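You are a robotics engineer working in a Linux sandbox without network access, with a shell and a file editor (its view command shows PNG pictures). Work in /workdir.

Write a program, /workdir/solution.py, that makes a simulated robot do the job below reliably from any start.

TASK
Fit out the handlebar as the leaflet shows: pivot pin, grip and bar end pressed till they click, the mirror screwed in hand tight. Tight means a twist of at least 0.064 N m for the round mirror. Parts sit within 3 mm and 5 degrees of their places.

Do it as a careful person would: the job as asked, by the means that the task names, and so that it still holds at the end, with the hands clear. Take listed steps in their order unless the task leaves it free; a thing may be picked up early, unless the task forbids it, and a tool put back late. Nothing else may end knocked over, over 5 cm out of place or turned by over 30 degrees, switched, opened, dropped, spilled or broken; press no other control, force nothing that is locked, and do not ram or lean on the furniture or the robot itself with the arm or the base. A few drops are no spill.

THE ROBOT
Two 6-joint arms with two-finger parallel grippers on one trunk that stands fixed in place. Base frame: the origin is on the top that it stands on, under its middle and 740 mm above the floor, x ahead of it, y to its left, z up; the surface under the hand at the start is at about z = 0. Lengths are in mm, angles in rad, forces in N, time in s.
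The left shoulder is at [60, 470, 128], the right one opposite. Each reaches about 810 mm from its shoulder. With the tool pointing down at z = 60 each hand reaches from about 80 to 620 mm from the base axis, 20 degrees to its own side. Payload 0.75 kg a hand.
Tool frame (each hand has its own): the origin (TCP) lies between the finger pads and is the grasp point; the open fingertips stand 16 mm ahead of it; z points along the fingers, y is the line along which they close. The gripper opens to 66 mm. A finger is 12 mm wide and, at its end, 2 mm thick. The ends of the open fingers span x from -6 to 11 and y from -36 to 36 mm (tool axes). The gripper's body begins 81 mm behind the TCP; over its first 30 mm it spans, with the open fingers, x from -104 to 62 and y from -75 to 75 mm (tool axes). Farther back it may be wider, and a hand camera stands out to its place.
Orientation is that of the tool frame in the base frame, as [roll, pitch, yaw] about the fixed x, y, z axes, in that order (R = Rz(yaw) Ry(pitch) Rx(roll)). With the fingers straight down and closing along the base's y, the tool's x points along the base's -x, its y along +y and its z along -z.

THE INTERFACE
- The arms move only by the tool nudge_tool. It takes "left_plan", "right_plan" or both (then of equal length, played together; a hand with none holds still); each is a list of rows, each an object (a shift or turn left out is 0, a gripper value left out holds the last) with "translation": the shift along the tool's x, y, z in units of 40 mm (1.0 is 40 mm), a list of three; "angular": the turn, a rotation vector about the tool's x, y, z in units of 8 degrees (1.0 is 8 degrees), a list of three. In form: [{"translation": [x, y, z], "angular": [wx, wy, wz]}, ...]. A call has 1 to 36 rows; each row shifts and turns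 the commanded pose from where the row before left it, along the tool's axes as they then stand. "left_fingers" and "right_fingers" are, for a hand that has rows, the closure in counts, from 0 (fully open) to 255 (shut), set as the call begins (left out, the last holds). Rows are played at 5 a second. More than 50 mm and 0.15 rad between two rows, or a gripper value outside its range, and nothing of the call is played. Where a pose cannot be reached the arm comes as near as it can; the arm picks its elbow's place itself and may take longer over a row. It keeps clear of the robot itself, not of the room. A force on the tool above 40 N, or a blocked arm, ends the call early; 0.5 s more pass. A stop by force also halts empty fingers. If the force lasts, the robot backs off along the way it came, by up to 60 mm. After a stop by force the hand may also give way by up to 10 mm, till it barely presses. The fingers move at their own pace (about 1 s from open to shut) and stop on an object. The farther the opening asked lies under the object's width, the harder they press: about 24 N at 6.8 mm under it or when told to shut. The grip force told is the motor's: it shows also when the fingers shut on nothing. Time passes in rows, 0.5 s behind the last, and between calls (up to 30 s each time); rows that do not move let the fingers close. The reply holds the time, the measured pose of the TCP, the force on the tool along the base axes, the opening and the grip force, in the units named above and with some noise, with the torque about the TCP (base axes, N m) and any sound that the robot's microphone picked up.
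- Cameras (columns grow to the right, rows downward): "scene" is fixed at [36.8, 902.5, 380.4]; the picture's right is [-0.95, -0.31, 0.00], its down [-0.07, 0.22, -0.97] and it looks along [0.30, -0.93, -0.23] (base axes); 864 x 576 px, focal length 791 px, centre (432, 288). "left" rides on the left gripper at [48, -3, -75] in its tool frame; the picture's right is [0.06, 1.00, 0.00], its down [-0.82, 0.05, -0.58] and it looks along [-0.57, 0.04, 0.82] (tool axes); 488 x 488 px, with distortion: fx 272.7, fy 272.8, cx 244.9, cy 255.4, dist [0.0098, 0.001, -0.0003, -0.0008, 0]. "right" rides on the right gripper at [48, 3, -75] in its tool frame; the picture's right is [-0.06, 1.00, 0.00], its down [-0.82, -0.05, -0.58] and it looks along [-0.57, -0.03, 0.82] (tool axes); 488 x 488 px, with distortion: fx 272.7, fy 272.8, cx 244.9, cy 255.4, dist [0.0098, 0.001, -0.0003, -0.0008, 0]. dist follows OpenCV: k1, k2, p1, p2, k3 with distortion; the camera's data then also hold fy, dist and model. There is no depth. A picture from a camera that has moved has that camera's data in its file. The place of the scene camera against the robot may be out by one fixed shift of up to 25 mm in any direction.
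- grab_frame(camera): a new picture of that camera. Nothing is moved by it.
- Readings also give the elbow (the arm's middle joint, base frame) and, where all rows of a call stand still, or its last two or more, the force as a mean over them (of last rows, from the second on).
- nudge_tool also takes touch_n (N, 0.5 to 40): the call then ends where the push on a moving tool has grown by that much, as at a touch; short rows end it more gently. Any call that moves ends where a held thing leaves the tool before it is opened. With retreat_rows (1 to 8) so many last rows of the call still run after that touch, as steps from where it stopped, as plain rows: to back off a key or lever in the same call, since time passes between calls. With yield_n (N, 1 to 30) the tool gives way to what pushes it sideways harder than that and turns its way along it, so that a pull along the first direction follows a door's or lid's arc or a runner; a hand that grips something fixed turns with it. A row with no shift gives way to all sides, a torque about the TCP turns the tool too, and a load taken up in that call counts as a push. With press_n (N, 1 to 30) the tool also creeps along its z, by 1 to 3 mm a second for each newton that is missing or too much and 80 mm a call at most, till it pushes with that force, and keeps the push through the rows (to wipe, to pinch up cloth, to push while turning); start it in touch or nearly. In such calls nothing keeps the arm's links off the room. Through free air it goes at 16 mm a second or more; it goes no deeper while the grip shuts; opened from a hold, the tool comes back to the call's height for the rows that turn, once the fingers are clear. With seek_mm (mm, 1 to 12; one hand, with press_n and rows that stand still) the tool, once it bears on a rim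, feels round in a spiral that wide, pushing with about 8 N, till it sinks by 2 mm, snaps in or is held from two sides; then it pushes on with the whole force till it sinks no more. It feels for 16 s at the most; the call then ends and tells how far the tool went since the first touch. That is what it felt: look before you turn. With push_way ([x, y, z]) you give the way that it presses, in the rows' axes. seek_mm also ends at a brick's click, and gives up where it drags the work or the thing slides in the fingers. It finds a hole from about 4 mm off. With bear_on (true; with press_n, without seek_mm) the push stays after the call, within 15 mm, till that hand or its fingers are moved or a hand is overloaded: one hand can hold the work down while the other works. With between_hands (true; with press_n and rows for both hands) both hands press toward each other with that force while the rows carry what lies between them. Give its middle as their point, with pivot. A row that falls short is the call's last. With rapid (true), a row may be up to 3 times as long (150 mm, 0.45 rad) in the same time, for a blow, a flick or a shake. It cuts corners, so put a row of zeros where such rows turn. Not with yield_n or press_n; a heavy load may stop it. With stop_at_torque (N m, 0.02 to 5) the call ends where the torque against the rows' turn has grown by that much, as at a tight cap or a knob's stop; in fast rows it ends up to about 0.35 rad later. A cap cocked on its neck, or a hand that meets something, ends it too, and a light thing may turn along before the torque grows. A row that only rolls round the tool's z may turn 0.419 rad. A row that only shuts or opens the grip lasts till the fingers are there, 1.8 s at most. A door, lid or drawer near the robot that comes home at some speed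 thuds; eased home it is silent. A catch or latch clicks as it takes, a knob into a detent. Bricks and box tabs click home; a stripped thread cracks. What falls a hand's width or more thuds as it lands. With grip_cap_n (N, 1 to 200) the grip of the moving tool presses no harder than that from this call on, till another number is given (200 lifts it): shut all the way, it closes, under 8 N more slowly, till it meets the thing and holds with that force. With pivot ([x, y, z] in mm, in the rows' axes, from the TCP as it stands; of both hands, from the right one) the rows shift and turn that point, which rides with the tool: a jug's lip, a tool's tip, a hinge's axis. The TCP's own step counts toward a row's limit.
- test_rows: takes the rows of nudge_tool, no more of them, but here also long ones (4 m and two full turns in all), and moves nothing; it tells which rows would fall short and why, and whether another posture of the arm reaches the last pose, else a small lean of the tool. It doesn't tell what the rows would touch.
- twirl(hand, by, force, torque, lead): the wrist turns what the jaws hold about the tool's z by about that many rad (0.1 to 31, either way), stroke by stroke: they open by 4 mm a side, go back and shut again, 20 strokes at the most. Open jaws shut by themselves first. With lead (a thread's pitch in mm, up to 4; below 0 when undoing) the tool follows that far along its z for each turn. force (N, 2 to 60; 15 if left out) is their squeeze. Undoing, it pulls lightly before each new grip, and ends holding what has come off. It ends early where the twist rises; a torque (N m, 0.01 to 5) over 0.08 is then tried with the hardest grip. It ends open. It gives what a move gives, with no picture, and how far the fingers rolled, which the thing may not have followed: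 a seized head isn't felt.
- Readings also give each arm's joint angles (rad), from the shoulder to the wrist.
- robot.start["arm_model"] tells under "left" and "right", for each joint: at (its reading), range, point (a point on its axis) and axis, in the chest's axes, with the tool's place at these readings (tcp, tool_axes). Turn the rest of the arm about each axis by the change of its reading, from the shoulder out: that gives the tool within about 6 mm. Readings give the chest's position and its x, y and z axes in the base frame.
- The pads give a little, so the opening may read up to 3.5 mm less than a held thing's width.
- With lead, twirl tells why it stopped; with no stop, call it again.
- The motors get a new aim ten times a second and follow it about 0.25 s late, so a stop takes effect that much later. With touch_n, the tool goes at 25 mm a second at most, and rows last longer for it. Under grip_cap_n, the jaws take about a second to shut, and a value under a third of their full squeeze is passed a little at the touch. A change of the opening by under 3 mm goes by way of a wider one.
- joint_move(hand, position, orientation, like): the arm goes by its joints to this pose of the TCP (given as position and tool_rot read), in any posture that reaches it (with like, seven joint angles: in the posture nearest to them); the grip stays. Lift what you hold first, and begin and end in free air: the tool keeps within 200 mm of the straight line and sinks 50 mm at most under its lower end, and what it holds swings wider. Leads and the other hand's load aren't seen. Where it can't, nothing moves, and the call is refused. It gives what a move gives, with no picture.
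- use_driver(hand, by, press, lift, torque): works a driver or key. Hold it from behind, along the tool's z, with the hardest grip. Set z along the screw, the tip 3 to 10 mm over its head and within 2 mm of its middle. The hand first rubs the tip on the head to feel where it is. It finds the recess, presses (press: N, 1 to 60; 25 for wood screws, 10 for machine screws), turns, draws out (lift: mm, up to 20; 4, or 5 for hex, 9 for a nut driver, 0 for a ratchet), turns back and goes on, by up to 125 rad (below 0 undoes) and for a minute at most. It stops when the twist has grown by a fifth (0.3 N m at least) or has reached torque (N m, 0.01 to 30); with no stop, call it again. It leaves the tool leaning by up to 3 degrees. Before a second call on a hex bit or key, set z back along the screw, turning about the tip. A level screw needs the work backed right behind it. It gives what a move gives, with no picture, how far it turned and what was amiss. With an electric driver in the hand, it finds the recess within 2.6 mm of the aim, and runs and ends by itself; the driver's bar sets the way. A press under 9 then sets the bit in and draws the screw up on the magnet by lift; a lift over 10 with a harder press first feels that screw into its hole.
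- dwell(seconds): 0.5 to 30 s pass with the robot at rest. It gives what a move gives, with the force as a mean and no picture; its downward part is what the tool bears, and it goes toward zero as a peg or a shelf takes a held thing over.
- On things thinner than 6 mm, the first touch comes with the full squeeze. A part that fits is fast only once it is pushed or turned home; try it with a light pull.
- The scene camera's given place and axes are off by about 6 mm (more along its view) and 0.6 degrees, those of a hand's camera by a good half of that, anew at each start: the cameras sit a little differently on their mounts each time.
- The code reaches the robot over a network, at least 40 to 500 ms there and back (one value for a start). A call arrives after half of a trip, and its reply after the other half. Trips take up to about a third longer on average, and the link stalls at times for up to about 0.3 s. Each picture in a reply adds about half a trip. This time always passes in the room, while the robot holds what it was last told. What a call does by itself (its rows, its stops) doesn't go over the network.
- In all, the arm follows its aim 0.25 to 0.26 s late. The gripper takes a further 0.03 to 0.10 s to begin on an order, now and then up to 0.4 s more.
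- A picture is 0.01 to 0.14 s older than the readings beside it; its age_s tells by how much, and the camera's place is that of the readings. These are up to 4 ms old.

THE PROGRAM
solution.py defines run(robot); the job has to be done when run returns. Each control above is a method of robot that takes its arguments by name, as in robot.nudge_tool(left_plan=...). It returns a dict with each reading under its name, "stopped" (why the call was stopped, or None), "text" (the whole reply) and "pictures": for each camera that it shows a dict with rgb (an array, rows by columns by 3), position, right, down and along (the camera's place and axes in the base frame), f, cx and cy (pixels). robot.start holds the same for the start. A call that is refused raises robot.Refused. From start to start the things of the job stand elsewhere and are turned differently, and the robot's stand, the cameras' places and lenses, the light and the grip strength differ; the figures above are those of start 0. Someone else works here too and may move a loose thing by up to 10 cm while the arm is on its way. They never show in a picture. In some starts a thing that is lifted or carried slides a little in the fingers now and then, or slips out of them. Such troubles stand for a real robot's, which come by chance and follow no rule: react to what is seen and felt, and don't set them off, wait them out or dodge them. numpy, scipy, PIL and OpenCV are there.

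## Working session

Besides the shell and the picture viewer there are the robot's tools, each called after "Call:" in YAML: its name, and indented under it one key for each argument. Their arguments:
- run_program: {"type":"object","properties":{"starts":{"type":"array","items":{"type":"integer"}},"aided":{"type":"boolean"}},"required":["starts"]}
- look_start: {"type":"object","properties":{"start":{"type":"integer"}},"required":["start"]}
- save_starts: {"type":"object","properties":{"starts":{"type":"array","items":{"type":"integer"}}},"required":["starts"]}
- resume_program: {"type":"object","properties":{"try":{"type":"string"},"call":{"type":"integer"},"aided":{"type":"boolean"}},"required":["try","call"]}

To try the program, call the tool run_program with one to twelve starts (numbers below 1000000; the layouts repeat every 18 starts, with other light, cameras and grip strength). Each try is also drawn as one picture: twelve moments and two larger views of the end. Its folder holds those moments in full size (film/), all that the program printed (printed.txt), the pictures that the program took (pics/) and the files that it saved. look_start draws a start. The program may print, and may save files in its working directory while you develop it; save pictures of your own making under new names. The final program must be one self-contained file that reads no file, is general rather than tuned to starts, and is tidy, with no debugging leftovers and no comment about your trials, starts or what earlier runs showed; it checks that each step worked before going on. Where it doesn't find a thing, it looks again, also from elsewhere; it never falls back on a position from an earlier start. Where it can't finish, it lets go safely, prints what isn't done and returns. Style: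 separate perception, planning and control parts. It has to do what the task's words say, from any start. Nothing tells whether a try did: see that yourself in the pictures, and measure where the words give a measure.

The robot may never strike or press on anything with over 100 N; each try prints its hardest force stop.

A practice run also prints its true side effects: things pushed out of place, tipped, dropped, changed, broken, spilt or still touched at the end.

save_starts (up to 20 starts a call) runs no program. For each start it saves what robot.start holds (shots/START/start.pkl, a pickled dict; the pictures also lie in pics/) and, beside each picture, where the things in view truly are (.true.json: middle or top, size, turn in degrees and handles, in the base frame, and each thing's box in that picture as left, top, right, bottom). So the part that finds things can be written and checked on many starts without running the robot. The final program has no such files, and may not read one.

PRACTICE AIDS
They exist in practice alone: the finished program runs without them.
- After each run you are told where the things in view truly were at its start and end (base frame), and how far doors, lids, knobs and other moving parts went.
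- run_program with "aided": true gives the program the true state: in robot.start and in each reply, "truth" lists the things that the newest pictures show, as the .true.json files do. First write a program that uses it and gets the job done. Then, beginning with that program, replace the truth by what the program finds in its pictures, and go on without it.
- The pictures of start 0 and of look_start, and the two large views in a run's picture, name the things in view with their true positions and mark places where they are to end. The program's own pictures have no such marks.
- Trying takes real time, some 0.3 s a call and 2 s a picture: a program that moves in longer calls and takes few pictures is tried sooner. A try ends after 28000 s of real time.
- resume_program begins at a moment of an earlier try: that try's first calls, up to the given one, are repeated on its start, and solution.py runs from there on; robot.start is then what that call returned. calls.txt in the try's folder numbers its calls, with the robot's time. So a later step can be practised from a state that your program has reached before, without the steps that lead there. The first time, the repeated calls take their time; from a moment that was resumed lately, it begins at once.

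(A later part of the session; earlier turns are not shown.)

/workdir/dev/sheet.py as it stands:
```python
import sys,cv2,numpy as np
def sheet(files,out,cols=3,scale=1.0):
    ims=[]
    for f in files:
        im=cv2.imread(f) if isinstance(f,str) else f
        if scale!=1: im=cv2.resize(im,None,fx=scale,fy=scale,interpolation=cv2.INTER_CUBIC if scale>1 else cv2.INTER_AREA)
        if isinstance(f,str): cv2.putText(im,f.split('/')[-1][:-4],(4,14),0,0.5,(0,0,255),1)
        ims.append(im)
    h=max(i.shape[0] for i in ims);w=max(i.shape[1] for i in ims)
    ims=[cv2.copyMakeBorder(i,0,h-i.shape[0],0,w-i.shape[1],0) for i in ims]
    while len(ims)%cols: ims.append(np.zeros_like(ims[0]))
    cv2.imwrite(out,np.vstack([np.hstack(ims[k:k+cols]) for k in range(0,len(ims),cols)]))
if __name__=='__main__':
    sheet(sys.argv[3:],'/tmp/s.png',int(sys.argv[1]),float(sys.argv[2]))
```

Call:
run_program:
  starts: [54,55,56,57,58,59,60,61,62,63]
  aided: true

```text
start 54: the program ran to its end; ended at 619 s after 273 calls; force stops 0; side effects: none; picture: runs/029_start54/film.png
truly, at the start (base frame, mm): handlebar stub middle [308.0, -34.0, 57.0], turned 89.0 degrees; brake lever middle [171.0, 174.0, 6.0], turned 118.0 degrees; blue thrust ring middle [230.0, -299.0, 30.0], turned -61.0 degrees; throttle tube middle [297.0, -367.0, 31.0], turned -80.0 degrees; pivot pin middle [323.0, 168.0, 17.0], turned 3.0 degrees; hand grip middle [381.0, -376.0, 35.0], turned 91.0 degrees; red bar end middle [217.0, -400.0, 29.0], turned 83.0 degrees; round mirror middle [384.0, 302.0, 95.0], turned -77.0 degrees; grip board middle [317.0, -370.0, 12.0], turned -97.0 degrees; lever board middle [300.0, 283.0, 17.0], turned -77.0 degrees; teal t-shirt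 middle [465.0, 742.0, 38.0], its own corners (two of the hem, then the upper outer ends) [[337.0, 791.0, 6.0], [407.0, 634.0, 6.0], [484.0, 661.0, 18.0], [428.0, 795.0, 5.0]], the middle of its top edge [508.0, 660.0, 8.0], 13% lying open; washing basket middle [343.0, 734.0, 43.0], turned -90.0 degrees; teal t-shirt middle [213.0, 732.0, 40.0], its own corners (two of the hem, then the upper outer ends) [[278.0, 752.0, 6.0], [266.0, 762.0, 6.0], [298.0, 727.0, 5.0], [249.0, 847.0, 44.0]], the middle of its top edge [165.0, 764.0, 80.0], 12% lying open
truly, at the end (base frame, mm): handlebar stub middle [299.0, -1.0, 57.0], turned -93.0 degrees; brake lever middle [169.0, 167.0, 6.0], turned 125.0 degrees; blue thrust ring middle [230.0, -299.0, 30.0], turned -61.0 degrees; throttle tube middle [297.0, -367.0, 31.0], turned -80.0 degrees; pivot pin middle [323.0, 168.0, 17.0], turned 3.0 degrees; hand grip middle [381.0, -376.0, 35.0], turned 91.0 degrees; red bar end middle [217.0, -400.0, 29.0], turned 83.0 degrees; round mirror middle [302.0, 72.0, 185.0], turned 131.0 degrees; grip board middle [317.0, -370.0, 12.0], turned -97.0 degrees; lever board middle [300.0, 283.0, 17.0], turned -77.0 degrees
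[80] DROP mirror share 0.11 at [381. 283.  81.]
fit the mirror: let go on purpose
The handlebar is fitted out.

start 55: the program ran to its end; ended at 1421 s after 495 calls; force stops 0; side effects: none; picture: runs/029_start55/film.png
truly, at the start (base frame, mm): handlebar stub middle [270.0, -20.0, 57.0], turned 126.0 degrees; brake lever middle [154.0, 292.0, 12.0], turned 21.0 degrees; blue thrust ring middle [199.0, -270.0, 30.0], turned -62.0 degrees; throttle tube middle [265.0, -340.0, 31.0], turned -81.0 degrees; pivot pin middle [300.0, 403.0, 26.0], turned 30.0 degrees; hand grip middle [349.0, -351.0, 35.0], turned 90.0 degrees; red bar end middle [185.0, -371.0, 29.0], turned 82.0 degrees; round mirror middle [342.0, 315.0, 95.0], turned -84.0 degrees; grip board middle [285.0, -343.0, 12.0], turned -98.0 degrees; handlebar leaflet middle [556.0, 44.0, 133.0], turned -85.0 degrees; lever board middle [257.0, 305.0, 17.0], turned -84.0 degrees
truly, at the end (base frame, mm): handlebar stub middle [259.0, -7.0, 57.0], turned -99.0 degrees; brake lever middle [153.0, 292.0, 12.0], turned 21.0 degrees; blue thrust ring middle [199.0, -270.0, 30.0], turned -62.0 degrees; throttle tube middle [265.0, -340.0, 31.0], turned -81.0 degrees; pivot pin middle [300.0, 402.0, 26.0], turned 30.0 degrees; hand grip middle [349.0, -351.0, 35.0], turned 90.0 degrees; red bar end middle [185.0, -371.0, 29.0], turned 82.0 degrees; round mirror middle [462.0, 246.0, 26.0], turned 152.0 degrees; grip board middle [285.0, -343.0, 12.0], turned -98.0 degrees; lever board middle [255.0, 305.0, 17.0], turned -84.0 degrees
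[59] DROP mirror share 0.00 at [343. 312.  48.]
fit the mirror: let go on purpose
fit the mirror: the mirror was not found
fit the mirror: the mirror was not found
fit the mirror: the mirror was not found
Not done: fit the mirror; check the lever

start 56: the program ran to its end; ended at 775 s after 320 calls; force stops 0; side effects: none; picture: runs/029_start56/film.png
truly, at the start (base frame, mm): handlebar stub middle [389.0, -33.0, 57.0], turned -172.0 degrees; brake lever middle [231.0, 328.0, 12.0], turned 179.0 degrees; blue thrust ring middle [303.0, -232.0, 30.0], turned -73.0 degrees; throttle tube middle [355.0, -312.0, 31.0], turned -91.0 degrees; pivot pin middle [267.0, 144.0, 17.0], turned -106.0 degrees; hand grip middle [436.0, -338.0, 35.0], turned 80.0 degrees; red bar end middle [271.0, -329.0, 29.0], turned 72.0 degrees; round mirror middle [462.0, 322.0, 95.0], turned -93.0 degrees; grip board middle [374.0, -319.0, 12.0], turned -108.0 degrees; lever board middle [376.0, 326.0, 17.0], turned -93.0 degrees; handlebar leaflet middle [668.0, 3.0, 133.0], turned -88.0 degrees
truly, at the end (base frame, mm): handlebar stub middle [245.0, -14.0, 57.0], turned -85.0 degrees; brake lever middle [231.0, 328.0, 12.0], turned 179.0 degrees; blue thrust ring middle [303.0, -232.0, 30.0], turned -73.0 degrees; throttle tube middle [355.0, -312.0, 31.0], turned -91.0 degrees; pivot pin middle [267.0, 144.0, 17.0], turned -106.0 degrees; hand grip middle [436.0, -338.0, 35.0], turned 80.0 degrees; red bar end middle [271.0, -329.0, 29.0], turned 72.0 degrees; round mirror middle [240.0, 60.0, 185.0], turned -70.0 degrees; lever board middle [376.0, 326.0, 17.0], turned -93.0 degrees; grip board middle [374.0, -319.0, 12.0], turned -108.0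 degrees
turn the stub to the arms: a move ended early (stopped in row 36 (left hand): the held thing left the tool; the commanded pose is now the measured one)
[104] DROP mirror share 0.00 at [466. 327.  47.]
fit the mirror: let go on purpose
fit the mirror: a move ended early (stopped in row 4 (left hand): the held thing left the tool; the commanded pose is now the measured one)
The handlebar is fitted out.

start 57: the program ran to its end; ended at 606 s after 249 calls; force stops 0; side effects: none; picture: runs/029_start57/film.png
truly, at the start (base frame, mm): handlebar stub middle [291.0, -20.0, 57.0], turned -164.0 degrees; brake lever middle [160.0, 159.0, 6.0], turned -169.0 degrees; blue thrust ring middle [229.0, -300.0, 30.0], turned -50.0 degrees; throttle tube middle [309.0, -353.0, 31.0], turned -68.0 degrees; pivot pin middle [193.0, 236.0, 17.0], turned -119.0 degrees; hand grip middle [393.0, -345.0, 35.0], turned 103.0 degrees; red bar end middle [237.0, -402.0, 29.0], turned 95.0 degrees; round mirror middle [415.0, 339.0, 95.0], turned -84.0 degrees; grip board middle [329.0, -352.0, 12.0], turned -85.0 degrees; lever board middle [329.0, 330.0, 17.0], turned -84.0 degrees; teal t-shirt middle [213.0, 782.0, 40.0], its own corners (two of the hem, then the upper outer ends) [[278.0, 802.0, 6.0], [266.0, 812.0, 6.0], [298.0, 777.0, 5.0], [249.0, 897.0, 44.0]], the middle of its top edge [165.0, 814.0, 80.0], 12% lying open; washing basket middle [343.0, 784.0, 43.0], turned -90.0 degrees
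truly, at the end (base frame, mm): handlebar stub middle [258.0, -22.0, 57.0], turned -89.0 degrees; brake lever middle [160.0, 159.0, 6.0], turned -169.0 degrees; blue thrust ring middle [229.0, -300.0, 30.0], turned -50.0 degrees; throttle tube middle [309.0, -353.0, 31.0], turned -68.0 degrees; pivot pin middle [193.0, 236.0, 17.0], turned -119.0 degrees; hand grip middle [393.0, -345.0, 35.0], turned 103.0 degrees; red bar end middle [237.0, -402.0, 29.0], turned 95.0 degrees; round mirror middle [258.0, 53.0, 185.0], turned -59.0 degrees; grip board middle [329.0, -352.0, 12.0], turned -85.0 degrees; lever board middle [329.0, 330.0, 17.0], turned -84.0 degrees
[62] DROP mirror share 0.26 at [413. 272.  95.]
fit the mirror: let go on purpose
The handlebar is fitted out.

start 58: the program ran to its end; ended at 643 s after 276 calls; force stops 0; side effects: none; picture: runs/029_start58/film.png
truly, at the start (base frame, mm): handlebar stub middle [275.0, -51.0, 57.0], turned -146.0 degrees; brake lever middle [301.0, 270.0, 22.0], turned -55.0 degrees; blue thrust ring middle [201.0, -306.0, 30.0], turned -49.0 degrees; throttle tube middle [281.0, -358.0, 31.0], turned -67.0 degrees; pivot pin middle [183.0, 99.0, 17.0], turned -53.0 degrees; hand grip middle [366.0, -349.0, 35.0], turned 104.0 degrees; red bar end middle [211.0, -408.0, 29.0], turned 95.0 degrees; round mirror middle [407.0, 269.0, 95.0], turned -101.0 degrees; grip board middle [301.0, -357.0, 12.0], turned -85.0 degrees; lever board middle [323.0, 285.0, 17.0], turned -101.0 degrees; teal t-shirt middle [213.0, 732.0, 40.0], its own corners (two of the hem, then the upper outer ends) [[278.0, 752.0, 6.0], [266.0, 762.0, 6.0], [298.0, 727.0, 5.0], [249.0, 847.0, 44.0]], the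 middle of its top edge [165.0, 764.0, 80.0], 12% lying open; washing basket middle [343.0, 734.0, 43.0], turned -90.0 degrees; teal t-shirt middle [465.0, 742.0, 38.0], its own corners (two of the hem, then the upper outer ends) [[337.0, 791.0, 6.0], [407.0, 634.0, 6.0], [484.0, 661.0, 18.0], [428.0, 795.0, 5.0]], the middle of its top edge [508.0, 660.0, 8.0], 13% lying open
truly, at the end (base frame, mm): handlebar stub middle [259.0, -5.0, 57.0], turned -100.0 degrees; brake lever middle [301.0, 270.0, 22.0], turned -55.0 degrees; blue thrust ring middle [201.0, -306.0, 30.0], turned -49.0 degrees; throttle tube middle [281.0, -358.0, 31.0], turned -67.0 degrees; pivot pin middle [183.0, 99.0, 17.0], turned -53.0 degrees; hand grip middle [366.0, -349.0, 35.0], turned 104.0 degrees; red bar end middle [211.0, -408.0, 29.0], turned 95.0 degrees; round mirror middle [271.0, 67.0, 185.0], turned 100.0 degrees; grip board middle [301.0, -357.0, 12.0], turned -85.0 degrees; lever board middle [322.0, 285.0, 17.0], turned -101.0 degrees
[102] DROP mirror share 0.00 at [417. 271.  46.]
fit the mirror: let go on purpose
fit the mirror: a move ended early (stopped in row 1 (left hand): the held thing left the tool; the commanded pose is now the measured one)
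The handlebar is fitted out.

start 59: the program ran to its end; ended at 602 s after 271 calls; force stops 0; side effects: none; picture: runs/029_start59/film.png
truly, at the start (base frame, mm): handlebar stub middle [378.0, 99.0, 57.0], turned -8.0 degrees; brake lever middle [348.0, 365.0, 24.0], turned 101.0 degrees; blue thrust ring middle [250.0, -280.0, 30.0], turned -33.0 degrees; throttle tube middle [341.0, -308.0, 31.0], turned -52.0 degrees; pivot pin middle [526.0, 302.0, 17.0], turned 145.0 degrees; hand grip middle [420.0, -277.0, 35.0], turned 119.0 degrees; red bar end middle [287.0, -375.0, 29.0], turned 111.0 degrees; round mirror middle [464.0, 312.0, 95.0], turned -90.0 degrees; grip board middle [360.0, -302.0, 12.0], turned -69.0 degrees; lever board middle [378.0, 312.0, 17.0], turned -90.0 degrees; handlebar leaflet middle [675.0, 43.0, 133.0], turned -89.0 degrees
truly, at the end (base frame, mm): handlebar stub middle [258.0, -5.0, 57.0], turned -81.0 degrees; brake lever middle [348.0, 365.0, 24.0], turned 100.0 degrees; blue thrust ring middle [250.0, -280.0, 30.0], turned -33.0 degrees; throttle tube middle [341.0, -308.0, 31.0], turned -52.0 degrees; pivot pin middle [526.0, 302.0, 17.0], turned 145.0 degrees; hand grip middle [420.0, -277.0, 35.0], turned 119.0 degrees; red bar end middle [287.0, -375.0, 29.0], turned 111.0 degrees; round mirror middle [246.0, 68.0, 185.0], turned 93.0 degrees; grip board middle [360.0, -302.0, 12.0], turned -69.0 degrees; lever board middle [378.0, 312.0, 17.0], turned -90.0 degrees
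[64] DROP mirror share 0.00 at [468. 311.  44.]
fit the mirror: let go on purpose
fit the mirror: the mirror is not seen at rest in the hand
fit the mirror: the mirror is not seen at rest in the hand
fit the mirror: the mirror is not home
The handlebar is fitted out.

start 60: the program ran to its end; ended at 695 s after 261 calls; force stops 0; side effects: none; picture: runs/029_start60/film.png
truly, at the start (base frame, mm): handlebar stub middle [301.0, -11.0, 57.0], turned 66.0 degrees; brake lever middle [200.0, 259.0, 11.0], turned -128.0 degrees; blue thrust ring middle [306.0, -261.0, 30.0], turned -65.0 degrees; throttle tube middle [368.0, -334.0, 31.0], turned -84.0 degrees; pivot pin middle [308.0, 314.0, 26.0], turned 49.0 degrees; hand grip middle [452.0, -349.0, 35.0], turned 87.0 degrees; red bar end middle [287.0, -361.0, 29.0], turned 79.0 degrees; round mirror middle [451.0, 322.0, 95.0], turned -88.0 degrees; grip board middle [388.0, -338.0, 12.0], turned -101.0 degrees; lever board middle [365.0, 318.0, 17.0], turned -88.0 degrees; handlebar leaflet middle [667.0, 0.0, 133.0], turned -91.0 degrees
truly, at the end (base frame, mm): handlebar stub middle [252.0, -5.0, 57.0], turned -86.0 degrees; brake lever middle [199.0, 259.0, 11.0], turned -127.0 degrees; blue thrust ring middle [306.0, -261.0, 30.0], turned -65.0 degrees; throttle tube middle [368.0, -334.0, 31.0], turned -84.0 degrees; hand grip middle [452.0, -349.0, 35.0], turned 87.0 degrees; red bar end middle [287.0, -361.0, 29.0], turned 79.0 degrees; round mirror middle [248.0, 69.0, 185.0], turned -74.0 degrees; lever board middle [364.0, 319.0, 17.0], turned -88.0 degrees; grip board middle [388.0, -338.0, 12.0], turned -101.0 degrees
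[79] DROP mirror share 0.31 at [415. 233. 100.]
fit the mirror: let go on purpose
The handlebar is fitted out.

start 61: the program ran to its end; ended at 728 s after 299 calls; force stops 0; side effects: none; picture: runs/029_start61/film.png
truly, at the start (base frame, mm): handlebar stub middle [341.0, 74.0, 57.0], turned 12.0 degrees; brake lever middle [254.0, 338.0, 15.0], turned -98.0 degrees; blue thrust ring middle [278.0, -246.0, 30.0], turned -48.0 degrees; throttle tube middle [359.0, -296.0, 31.0], turned -66.0 degrees; pivot pin middle [506.0, 211.0, 17.0], turned -77.0 degrees; hand grip middle [444.0, -286.0, 35.0], turned 105.0 degrees; red bar end middle [290.0, -347.0, 29.0], turned 97.0 degrees; round mirror middle [455.0, 308.0, 95.0], turned -98.0 degrees; grip board middle [379.0, -295.0, 12.0], turned -83.0 degrees; lever board middle [370.0, 320.0, 17.0], turned -98.0 degrees; handlebar leaflet middle [655.0, 19.0, 133.0], turned -90.0 degrees
truly, at the end (base frame, mm): handlebar stub middle [244.0, -7.0, 57.0], turned -85.0 degrees; brake lever middle [254.0, 338.0, 15.0], turned -98.0 degrees; blue thrust ring middle [278.0, -246.0, 30.0], turned -48.0 degrees; throttle tube middle [359.0, -296.0, 31.0], turned -66.0 degrees; pivot pin middle [506.0, 211.0, 17.0], turned -77.0 degrees; hand grip middle [444.0, -286.0, 35.0], turned 105.0 degrees; red bar end middle [290.0, -347.0, 29.0], turned 97.0 degrees; round mirror middle [237.0, 67.0, 185.0], turned 109.0 degrees; lever board middle [370.0, 320.0, 17.0], turned -98.0 degrees; grip board middle [379.0, -295.0, 12.0], turned -83.0 degrees
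[62] DROP mirror share 0.00 at [458. 309.  43.]
fit the mirror: let go on purpose
fit the mirror: a move ended early (stopped in row 8 (left hand): the held thing left the tool; the commanded pose is now the measured one)
The handlebar is fitted out.

start 62: the program ran to its end; ended at 982 s after 415 calls; force stops 0; side effects: none; picture: runs/029_start62/film.png
truly, at the start (base frame, mm): handlebar stub middle [321.0, -41.0, 57.0], turned 45.0 degrees; brake lever middle [156.0, 257.0, 6.0], turned -65.0 degrees; blue thrust ring middle [273.0, -289.0, 30.0], turned -59.0 degrees; throttle tube middle [343.0, -355.0, 31.0], turned -78.0 degrees; pivot pin middle [296.0, 122.0, 17.0], turned 130.0 degrees; hand grip middle [427.0, -362.0, 35.0], turned 93.0 degrees; red bar end middle [264.0, -391.0, 29.0], turned 85.0 degrees; round mirror middle [435.0, 292.0, 95.0], turned -89.0 degrees; grip board middle [363.0, -357.0, 12.0], turned -95.0 degrees; lever board middle [349.0, 290.0, 17.0], turned -89.0 degrees; teal t-shirt middle [263.0, 782.0, 40.0], its own corners (two of the hem, then the upper outer ends) [[328.0, 802.0, 6.0], [316.0, 812.0, 6.0], [348.0, 777.0, 5.0], [299.0, 897.0, 44.0]], the middle of its top edge [215.0, 814.0, 80.0], 12% lying open; washing basket middle [393.0, 784.0, 43.0], turned -90.0 degrees
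truly, at the end (base frame, mm): handlebar stub middle [232.0, -10.0, 57.0], turned -74.0 degrees; brake lever middle [156.0, 257.0, 6.0], turned -65.0 degrees; blue thrust ring middle [273.0, -289.0, 30.0], turned -59.0 degrees; throttle tube middle [343.0, -355.0, 31.0], turned -78.0 degrees; pivot pin middle [296.0, 122.0, 17.0], turned 130.0 degrees; hand grip middle [427.0, -362.0, 35.0], turned 93.0 degrees; red bar end middle [264.0, -391.0, 29.0], turned 85.0 degrees; round mirror middle [211.0, 61.0, 185.0], turned 105.0 degrees; grip board middle [363.0, -357.0, 12.0], turned -95.0 degrees; lever board middle [349.0, 290.0, 17.0], turned -89.0 degrees
[67] DROP mirror share 0.00 at [446. 296.  39.]
fit the mirror: let go on purpose
fit the mirror: the mirror is not seen at rest in the hand
fit the mirror: a move ended early (out of reach)
fit the mirror: a move ended early (out of reach)
fit the mirror: the mirror is not seen at rest in the hand
fit the mirror: a move ended early (stopped in row 16 (left hand): the held thing left the tool; the commanded pose is now the measured one)
fit the mirror: the fingers missed the mirror
The handlebar is fitted out.

start 63: the program ran to its end; ended at 783 s after 308 calls; force stops 0; side effects: none; picture: runs/029_start63/film.png
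truly, at the start (base frame, mm): handlebar stub middle [424.0, -39.0, 57.0], turned 96.0 degrees; brake lever middle [254.0, 391.0, 14.0], turned -34.0 degrees; blue thrust ring middle [277.0, -287.0, 30.0], turned -58.0 degrees; throttle tube middle [348.0, -351.0, 31.0], turned -76.0 degrees; pivot pin middle [299.0, 28.0, 17.0], turned -50.0 degrees; hand grip middle [433.0, -356.0, 35.0], turned 95.0 degrees; red bar end middle [270.0, -389.0, 29.0], turned 86.0 degrees; round mirror middle [423.0, 316.0, 95.0], turned -100.0 degrees; grip board middle [368.0, -353.0, 12.0], turned -94.0 degrees; lever board middle [339.0, 332.0, 17.0], turned -100.0 degrees; washing basket middle [393.0, 784.0, 43.0], turned -90.0 degrees; teal t-shirt middle [515.0, 792.0, 38.0], its own corners (two of the hem, then the upper outer ends) [[387.0, 841.0, 6.0], [457.0, 684.0, 6.0], [534.0, 711.0, 18.0], [478.0, 845.0, 5.0]], the middle of its top edge [558.0, 710.0, 8.0], 13% lying open; teal t-shirt middle [263.0, 782.0, 40.0], its own corners (two of the hem, then the upper outer ends) [[328.0, 802.0, 6.0], [316.0, 812.0, 6.0], [348.0, 777.0, 5.0], [299.0, 897.0, 44.0]], the middle of its top edge [215.0, 814.0, 80.0], 12% lying open; handlebar leaflet middle [631.0, -97.0, 133.0], turned -91.0 degrees
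truly, at the end (base frame, mm): handlebar stub middle [217.0, -15.0, 57.0], turned -79.0 degrees; brake lever middle [254.0, 391.0, 14.0], turned -34.0 degrees; blue thrust ring middle [277.0, -287.0, 30.0], turned -58.0 degrees; throttle tube middle [348.0, -351.0, 31.0], turned -76.0 degrees; pivot pin middle [299.0, 28.0, 17.0], turned -50.0 degrees; hand grip middle [433.0, -356.0, 35.0], turned 95.0 degrees; red bar end middle [270.0, -389.0, 29.0], turned 86.0 degrees; round mirror middle [202.0, 58.0, 185.0], turned 94.0 degrees; lever board middle [338.0, 332.0, 17.0], turned -100.0 degrees; grip board middle [368.0, -353.0, 12.0], turned -94.0 degrees
[111] DROP mirror share 0.07 at [417. 302.  75.]
fit the mirror: let go on purpose
The handlebar is fitted out.
```

```bash
cd /workdir; grep "sightings.*mirror" runs/029_start55/log.txt | grep -v "\['0.0" | head -12 | cut -c1-150; for s in 56 58 61 59 62; do echo == $s; grep -v "call " runs/029_start$s/log.txt | sed -n '/DROP mirror/,$p' | grep "PRINT\|> take\|> present\|> screw\|watched\|adv to\|> lay_down\|> hand_over\|> find\|REPLY" | sed 's/ aside.*ang/ ang/' | cut -c1-170 | head -32; done
```

```text
[73 353s]   sightings 073_l mirror ['0.24 [470. 231.] r0', '0.23 [470. 231.] r1', '0.18 [416. 201.] r0']
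[76 365s]   sightings 076_l mirror ['0.20 [416. 204.] r1', '0.13 [416. 200.] r0', '0.03 [348. 308.] r9']
[79 379s]   sightings 079_l mirror ['0.40 [472. 233.] r1', '0.32 [472. 233.] r0', '0.01 [348. 308.] r9']
[82 390s]   sightings 082_l mirror ['0.30 [468. 233.] r1', '0.29 [470. 235.] r0', '0.18 [348. 307.] r9']
[85 412s]   sightings 085_l mirror ['0.10 [421. 192.] r0', '0.07 [348. 307.] r9', '0.07 [421. 194.] r1']
[91 450s]   sightings 091_l mirror ['0.29 [470. 215.] r1', '0.18 [468. 217.] r0', '0.04 [348. 307.] r9']
[94 466s]   sightings 094_l mirror ['0.29 [482. 236.] r1', '0.18 [478. 234.] r0', '0.02 [348. 307.] r9']
[97 478s]   sightings 097_l mirror ['0.29 [472. 215.] r0', '0.26 [470. 217.] r1', '0.05 [348. 307.] r9']
[113 554s]   sightings 113_l mirror ['0.23 [416. 198.] r0', '0.12 [416. 198.] r1', '0.00 [348. 307.] r9']
[120 586s]   sightings 120_r mirror ['0.17 [416. 189.] r1', '0.14 [416. 191.] r0', '0.06 [348. 307.] r9']
[126 606s]   sightings 126_r mirror ['0.14 [298. 185.] r1', '0.07 [300. 187.] r0', '0.06 [349. 308.] r9']
[148 700s]   sightings 148_l mirror ['0.27 [479. 231.] r1', '0.18 [477. 233.] r0', '0.03 [348. 308.] r9']
== 56
[107 454s] PRINT fit the mirror: let go on purpose
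[112 463s] > present left mirror
[119 501s] watched True mirror d 48.0 ang [14.7  9.5  0. ] F [ 1. -0.  5.] w 10.1
[125 535s] watched False mirror d 66.5 ang [33.  14.4  0. ] F [-2. -1.  6.] w 10.1
[128 560s] REPLY nudge_tool ['heard: thud', 'stopped in row 4 (left hand): the held thing left the tool; the commanded pose is now the measured one']
[128 560s] PRINT fit the mirror: a move ended early (stopped in row 4 (left hand): the held thing left the tool; the commanded pose is now the measured one)
[129 561s] REPLY dwell ['heard: thud']
[135 569s] > find mirror
[146 616s] > take left mirror
[160 638s] > present left mirror
[166 665s] watched True mirror d 34.7 ang [0.8 0.7 0. ] F [-0. -0. -3.] w 8.1
[170 683s] watched True mirror d 35.6 ang [ 0.6 -0.2  0. ] F [ 1.  1. -2.] w 8.1
[174 691s] watched True mirror d 23.1 ang [-0.3 -0.3  0. ] F [-0.  0. -3.] w 8.1
[178 698s] watched True mirror d 22.5 ang [-0.1 -0.2  0. ] F [-0. -1. -3.] w 8.1
[182 707s] watched True mirror d 21.5 ang [-0.2 -0.2  0. ] F [-1. -1. -2.] w 8.1
[183 711s] adv to 5.0 f 2 mirror d 5.9 ang [-0.1 -0.1  0. ] F [1. 2. 1.] w 8.1
[186 717s] watched True mirror d 5.2 ang [0.1 0.  0. ] F [-0.  1.  4.] w 8.1
[190 724s] > take left mirror
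[206 763s] > screw_in left
[320 1060s] PRINT The handlebar is fitted out.
== 58
[105 459s] PRINT fit the mirror: let go on purpose
[107 462s] REPLY nudge_tool ['stopped in row 1 (left hand): the held thing left the tool; the commanded pose is now the measured one']
[107 462s] PRINT fit the mirror: a move ended early (stopped in row 1 (left hand): the held thing left the tool; the commanded pose is now the measured one)
[114 473s] > find mirror
[125 535s] > take left mirror
[134 553s] > present left mirror
[140 582s] watched True mirror d 32.4 ang [ 2.7 -5.3  0. ] F [ 2.  1. -1.] w 19.4
[145 605s] watched True mirror d 32.9 ang [  7.5 -10.6   0. ] F [ 3.  2. -0.] w 19.4
[150 633s] watched True mirror d 33.7 ang [  7.2 -11.3   0. ] F [ 1.  1. -1.] w 19.4
[154 641s] watched True mirror d 17.4 ang [-0.5  0.4  0. ] F [ 2.  2. -1.] w 19.4
[162 652s] watched True mirror d 10.6 ang [-0.2  0.1  0. ] F [8. 5. 3.] w 19.4
[166 658s] watched True mirror d 12.2 ang [-0.2 -0.2  0. ] F [-3. -2. -4.] w 19.4
[167 660s] adv to 5.0 f 2 mirror d 5.2 ang [-0.  -0.1  0. ] F [12. 10.  6.] w 19.8
[170 665s] watched True mirror d 5.0 ang [-0.4 -0.2  0. ] F [12.  9.  3.] w 19.4
[170 665s] > screw_in left
[276 922s] PRINT The handlebar is fitted out.
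== 61
[65 326s] PRINT fit the mirror: let go on purpose
[70 334s] > present left mirror
[72 342s] REPLY nudge_tool ['stopped in row 8 (left hand): the held thing left the tool; the commanded pose is now the measured one']
[72 342s] PRINT fit the mirror: a move ended early (stopped in row 8 (left hand): the held thing left the tool; the commanded pose is now the measured one)
[79 354s] > find mirror
[124 587s] > take left mirror
[133 609s] > present left mirror
[138 639s] watched True mirror d 32.5 ang [0.6 0.6 0. ] F [ 1.  2. -2.] w 8.1
[142 656s] watched True mirror d 33.0 ang [0.5 0.3 0. ] F [-0.  1. -2.] w 8.2
[146 666s] watched True mirror d 17.2 ang [-0.1  0.2  0. ] F [ 4.  3. -1.] w 8.1
[154 683s] watched True mirror d 12.3 ang [0.2 0.1 0. ] F [ 2.  2. -2.] w 8.1
[155 686s] adv to 5.0 f 2 mirror d 5.0 ang [-0.   0.1  0. ] F [1. 3. 5.] w 8.1
[158 690s] watched True mirror d 5.1 ang [-0.3 -0.   0. ] F [1. 2. 7.] w 8.1
[162 696s] > take left mirror
[178 738s] > screw_in left
[299 1052s] PRINT The handlebar is fitted out.
== 59
[67 315s] PRINT fit the mirror: let go on purpose
[72 324s] > present left mirror
[79 366s] watched False mirror d 37.6 ang [ 0.2 -1.   0. ] F [-1. -2.  3.] w 14.4
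[85 409s] watched False mirror d 37.5 ang [ 0.3 -1.   0. ] F [1. 1. 5.] w 14.4
[92 473s] watched False mirror d 37.3 ang [ 0.3 -1.1  0. ] F [ 0. -1.  2.] w 14.4
[92 473s] PRINT fit the mirror: the mirror is not seen at rest in the hand
[97 483s] > present left mirror
[103 523s] watched False mirror d 37.2 ang [ 0.3 -1.   0. ] F [2. 1. 3.] w 14.4
[109 554s] watched False mirror d 37.0 ang [ 0.4 -1.1  0. ] F [ 2. -0.  5.] w 14.4
[115 587s] watched True mirror d 0.3 ang [ 3.1 -1.4  0. ] F [0. 0. 2.] w 14.4
[115 587s] PRINT fit the mirror: the mirror is not seen at rest in the hand
[117 595s] adv to 32.0 f 0 mirror d 29.1 ang [0.  0.2 0. ] F [-10.  -4.  -9.] w 14.4
[120 600s] > present left mirror
[125 616s] watched True mirror d 31.9 ang [ 4.7 -2.3  0. ] F [ 3.  1. -0.] w 14.4
[130 640s] watched True mirror d 36.0 ang [ 6.9 -3.3  0. ] F [-3. -1. -4.] w 14.4
[134 648s] watched True mirror d 18.3 ang [ 0.2 -0.4  0. ] F [-3. -2. -3.] w 14.4
[142 658s] watched True mirror d 11.2 ang [ 0.4 -0.3  0. ] F [-6. -1. -7.] w 14.4
[143 659s] adv to 5.0 f 2 mirror d 5.5 ang [0.1 0.  0. ] F [ 1.  1. 12.] w 14.4
[146 664s] watched True mirror d 5.1 ang [-0.2  0.1  0. ] F [-0.  0.  9.] w 14.4
[146 664s] > screw_in left
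[262 929s] PRINT fit the mirror: the mirror is not home
[271 955s] PRINT The handlebar is fitted out.
== 62
[70 343s] PRINT fit the mirror: let go on purpose
[75 351s] > present left mirror
[83 397s] watched True mirror d 44.6 ang [9.6 7.7 0. ] F [-0. -1.  6.] w 16.8
[89 439s] watched False mirror d 47.5 ang [23.2 10.1  0. ] F [ 0. -1. -0.] w 16.3
[95 485s] watched True mirror d 25.9 ang [15.9 -4.   0. ] F [ 2. -0. -1.] w 16.3
[95 485s] PRINT fit the mirror: the mirror is not seen at rest in the hand
[100 493s] > present left mirror
[106 526s] watched True mirror d 33.4 ang [ 8.2 -7.2  0. ] F [ 2.  1. -2.] w 16.3
[111 562s] watched True mirror d 15.2 ang [-15.8   3.7   0. ] F [ 1.  0. -2.] w 16.3
[115 576s] watched False mirror d 19.2 ang [-0.3  0.4  0. ] F [ 1.  1. -1.] w 16.3
[121 587s] watched False mirror d 12.5 ang [-0.2  0.1  0. ] F [-1.  0. -2.] w 16.3
[122 589s] adv to 5.0 f 2 mirror d 3.5 ang [-0.1  0.2  0. ] F [10. -1.  3.] w 16.3
[125 593s] watched True mirror d 5.0 ang [-0.1  2.   0. ] F [ 9. -1.  1.] w 16.3
[125 593s] > screw_in left
[130 605s] REPLY nudge_tool ['left hand out of reach, approached as far as the arm can: row 6 (row 6: joint 5 at its end (1 is at the shoulder); short by 2.0 mm and 0.105
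[130 605s] PRINT fit the mirror: a move ended early (out of reach)
[136 633s] > screw_in left
[137 634s] REPLY nudge_tool ['left hand out of reach, approached as far as the arm can: row 1 (row 1: joint 5 at its end (1 is at the shoulder); short by 5.0 mm and 0.052
[137 634s] PRINT fit the mirror: a move ended early (out of reach)
[142 641s] > present left mirror
[150 680s] watched False mirror d 52.7 ang [-29.1 -12.8   0. ] F [-0.  0. -1.] w 15.1
[156 702s] watched True mirror d 43.7 ang [-22.1   3.1   0. ] F [-0.  1. -2.] w 15.1
[162 736s] watched False mirror d 29.3 ang [0.1 0.7 0. ] F [2. 0. 3.] w 15.8
[162 736s] PRINT fit the mirror: the mirror is not seen at rest in the hand
[164 742s] adv to 32.0 f 0 mirror d 29.4 ang [0.1 0.4 0. ] F [ 1. -2. -4.] w 15.6
[167 747s] > present left mirror
[172 762s] watched False mirror d 29.4 ang [0.2 0.4 0. ] F [ 1. -0.  1.] w 15.8
[178 788s] watched False mirror d 36.1 ang [ 0.4 -0.6  0. ] F [-2.  0. -1.] w 9.4
[180 803s] REPLY nudge_tool ['heard: thud', 'stopped in row 16 (left hand): the held thing left the tool; the commanded pose is now the measured one']
[180 803s] PRINT fit the mirror: a move ended early (stopped in row 16 (left hand): the held thing left the tool; the commanded pose is now the measured one)
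[187 813s] > find mirror
[198 857s] > take right mirror
```

```bash
cd /workdir; python dev/sheet.py 3 0.5 runs/029_start55/ov/{073,079,082,085,091,097}_l.jpg; grep -h "sightings.*mirror" runs/029_start{54,56,57,58,60,61,62,63}/log.txt | grep -v "\['0.[01]" | cut -c1-150 | head -40
```

```text
[94 384s]   sightings 094_l mirror ['0.47 [154. 241.] r1', '0.44 [154. 239.] r0', '0.10 [380. 300.] r9']
[97 402s]   sightings 097_l mirror ['0.70 [160. 244.] r0', '0.52 [160. 242.] r1', '0.35 [138. 302.] r1']
[93 402s]   sightings 093_l mirror ['0.44 [456. 328.] r9', '0.10 [577. 284.] r0', '0.09 [581. 274.] r1']
[96 430s]   sightings 096_l mirror ['0.48 [456. 328.] r9', '0.13 [470. 251.] r0', '0.11 [470. 251.] r1']
[140 585s]   sightings 140_l mirror ['0.82 [411.  91.] r1', '0.62 [411.  89.] r0', '0.62 [353. 112.] r0']
[143 602s]   sightings 143_l mirror ['0.71 [415.  89.] r1', '0.56 [359. 113.] r1', '0.51 [415.  89.] r0']
[53 287s]   sightings 053_l mirror ['0.40 [417. 344.] r9', '0.13 [460. 360.] r1', '0.09 [462. 360.] r0']
[76 339s]   sightings 076_l mirror ['0.73 [400. 173.] r1', '0.60 [400. 173.] r0', '0.02 [417. 343.] r9']
[79 355s]   sightings 079_l mirror ['0.79 [398. 171.] r1', '0.61 [374. 169.] r1', '0.49 [420. 139.] r1']
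[90 424s]   sightings 090_l mirror ['0.33 [412. 272.] r9', '0.19 [468. 132.] r1', '0.17 [472. 160.] r1']
[93 439s]   sightings 093_l mirror ['0.61 [412. 272.] r9', '0.13 [362. 137.] r1', '0.12 [426. 241.] r1']
[118 490s]   sightings 118_l mirror ['0.39 [412. 272.] r9', '0.12 [459. 101.] r1', '0.12 [469. 183.] r1']
[122 511s]   sightings 122_l mirror ['0.62 [412. 272.] r9', '0.15 [411. 387.] r0', '0.13 [385. 389.] r0']
[68 331s]   sightings 068_l mirror ['0.37 [451. 321.] r9', '0.10 [506. 340.] r0', '0.08 [508. 231.] r1']
[94 400s]   sightings 094_l mirror ['0.72 [384. 151.] r1', '0.32 [386. 151.] r0', '0.03 [451. 321.] r9']
[97 425s]   sightings 097_l mirror ['0.80 [384. 150.] r1', '0.56 [346. 100.] r1', '0.50 [402. 110.] r1']
[49 291s]   sightings 049_l mirror ['0.42 [457. 309.] r9', '0.08 [520. 330.] r1', '0.07 [520. 330.] r0']
[83 366s]   sightings 083_l mirror ['0.40 [522. 350.] r0', '0.39 [524. 350.] r1', '0.02 [457. 309.] r9']
[86 384s]   sightings 086_l mirror ['0.47 [515. 353.] r0', '0.29 [517. 351.] r1', '0.09 [457. 309.] r9']
[93 422s]   sightings 093_l mirror ['0.40 [524. 355.] r0', '0.36 [522. 355.] r1', '0.04 [457. 309.] r9']
[103 475s]   sightings 103_l mirror ['0.41 [529. 368.] r0', '0.36 [529. 366.] r1', '0.06 [457. 309.] r9']
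[106 486s]   sightings 106_l mirror ['0.37 [526. 365.] r0', '0.29 [528. 365.] r1', '0.04 [457. 309.] r9']
[109 503s]   sightings 109_l mirror ['0.37 [529. 365.] r0', '0.35 [526. 365.] r1', '0.09 [457. 309.] r9']
[115 539s]   sightings 115_l mirror ['0.43 [521. 345.] r1', '0.42 [523. 345.] r0', '0.04 [457. 309.] r9']
[118 554s]   sightings 118_l mirror ['0.46 [528. 345.] r0', '0.40 [528. 349.] r1', '0.15 [554. 441.] r1']
[121 569s]   sightings 121_l mirror ['0.54 [525. 353.] r0', '0.33 [523. 351.] r1', '0.19 [457. 309.] r9']
[59 322s]   sightings 059_l mirror ['0.53 [437. 291.] r9', '0.11 [474. 198.] r0', '0.11 [462. 210.] r1']
[192 828s]   sightings 192_l mirror ['0.61 [78.  9.] r0', '0.56 [80.  9.] r1', '0.00 [437. 290.] r9']
[195 840s]   sightings 195_r mirror ['0.60 [78. 16.] r0', '0.51 [80. 14.] r1', '0.00 [437. 290.] r9']
[98 494s]   sightings 098_l mirror ['0.42 [423. 315.] r9', '0.14 [507. 390.] r1', '0.12 [541. 372.] r1']
[125 560s]   sightings 125_l mirror ['0.50 [513. 180.] r0', '0.48 [513. 180.] r1', '0.05 [423. 315.] r9']
[128 577s]   sightings 128_l mirror ['0.56 [513. 180.] r0', '0.41 [511. 180.] r1', '0.00 [423. 315.] r9']
```

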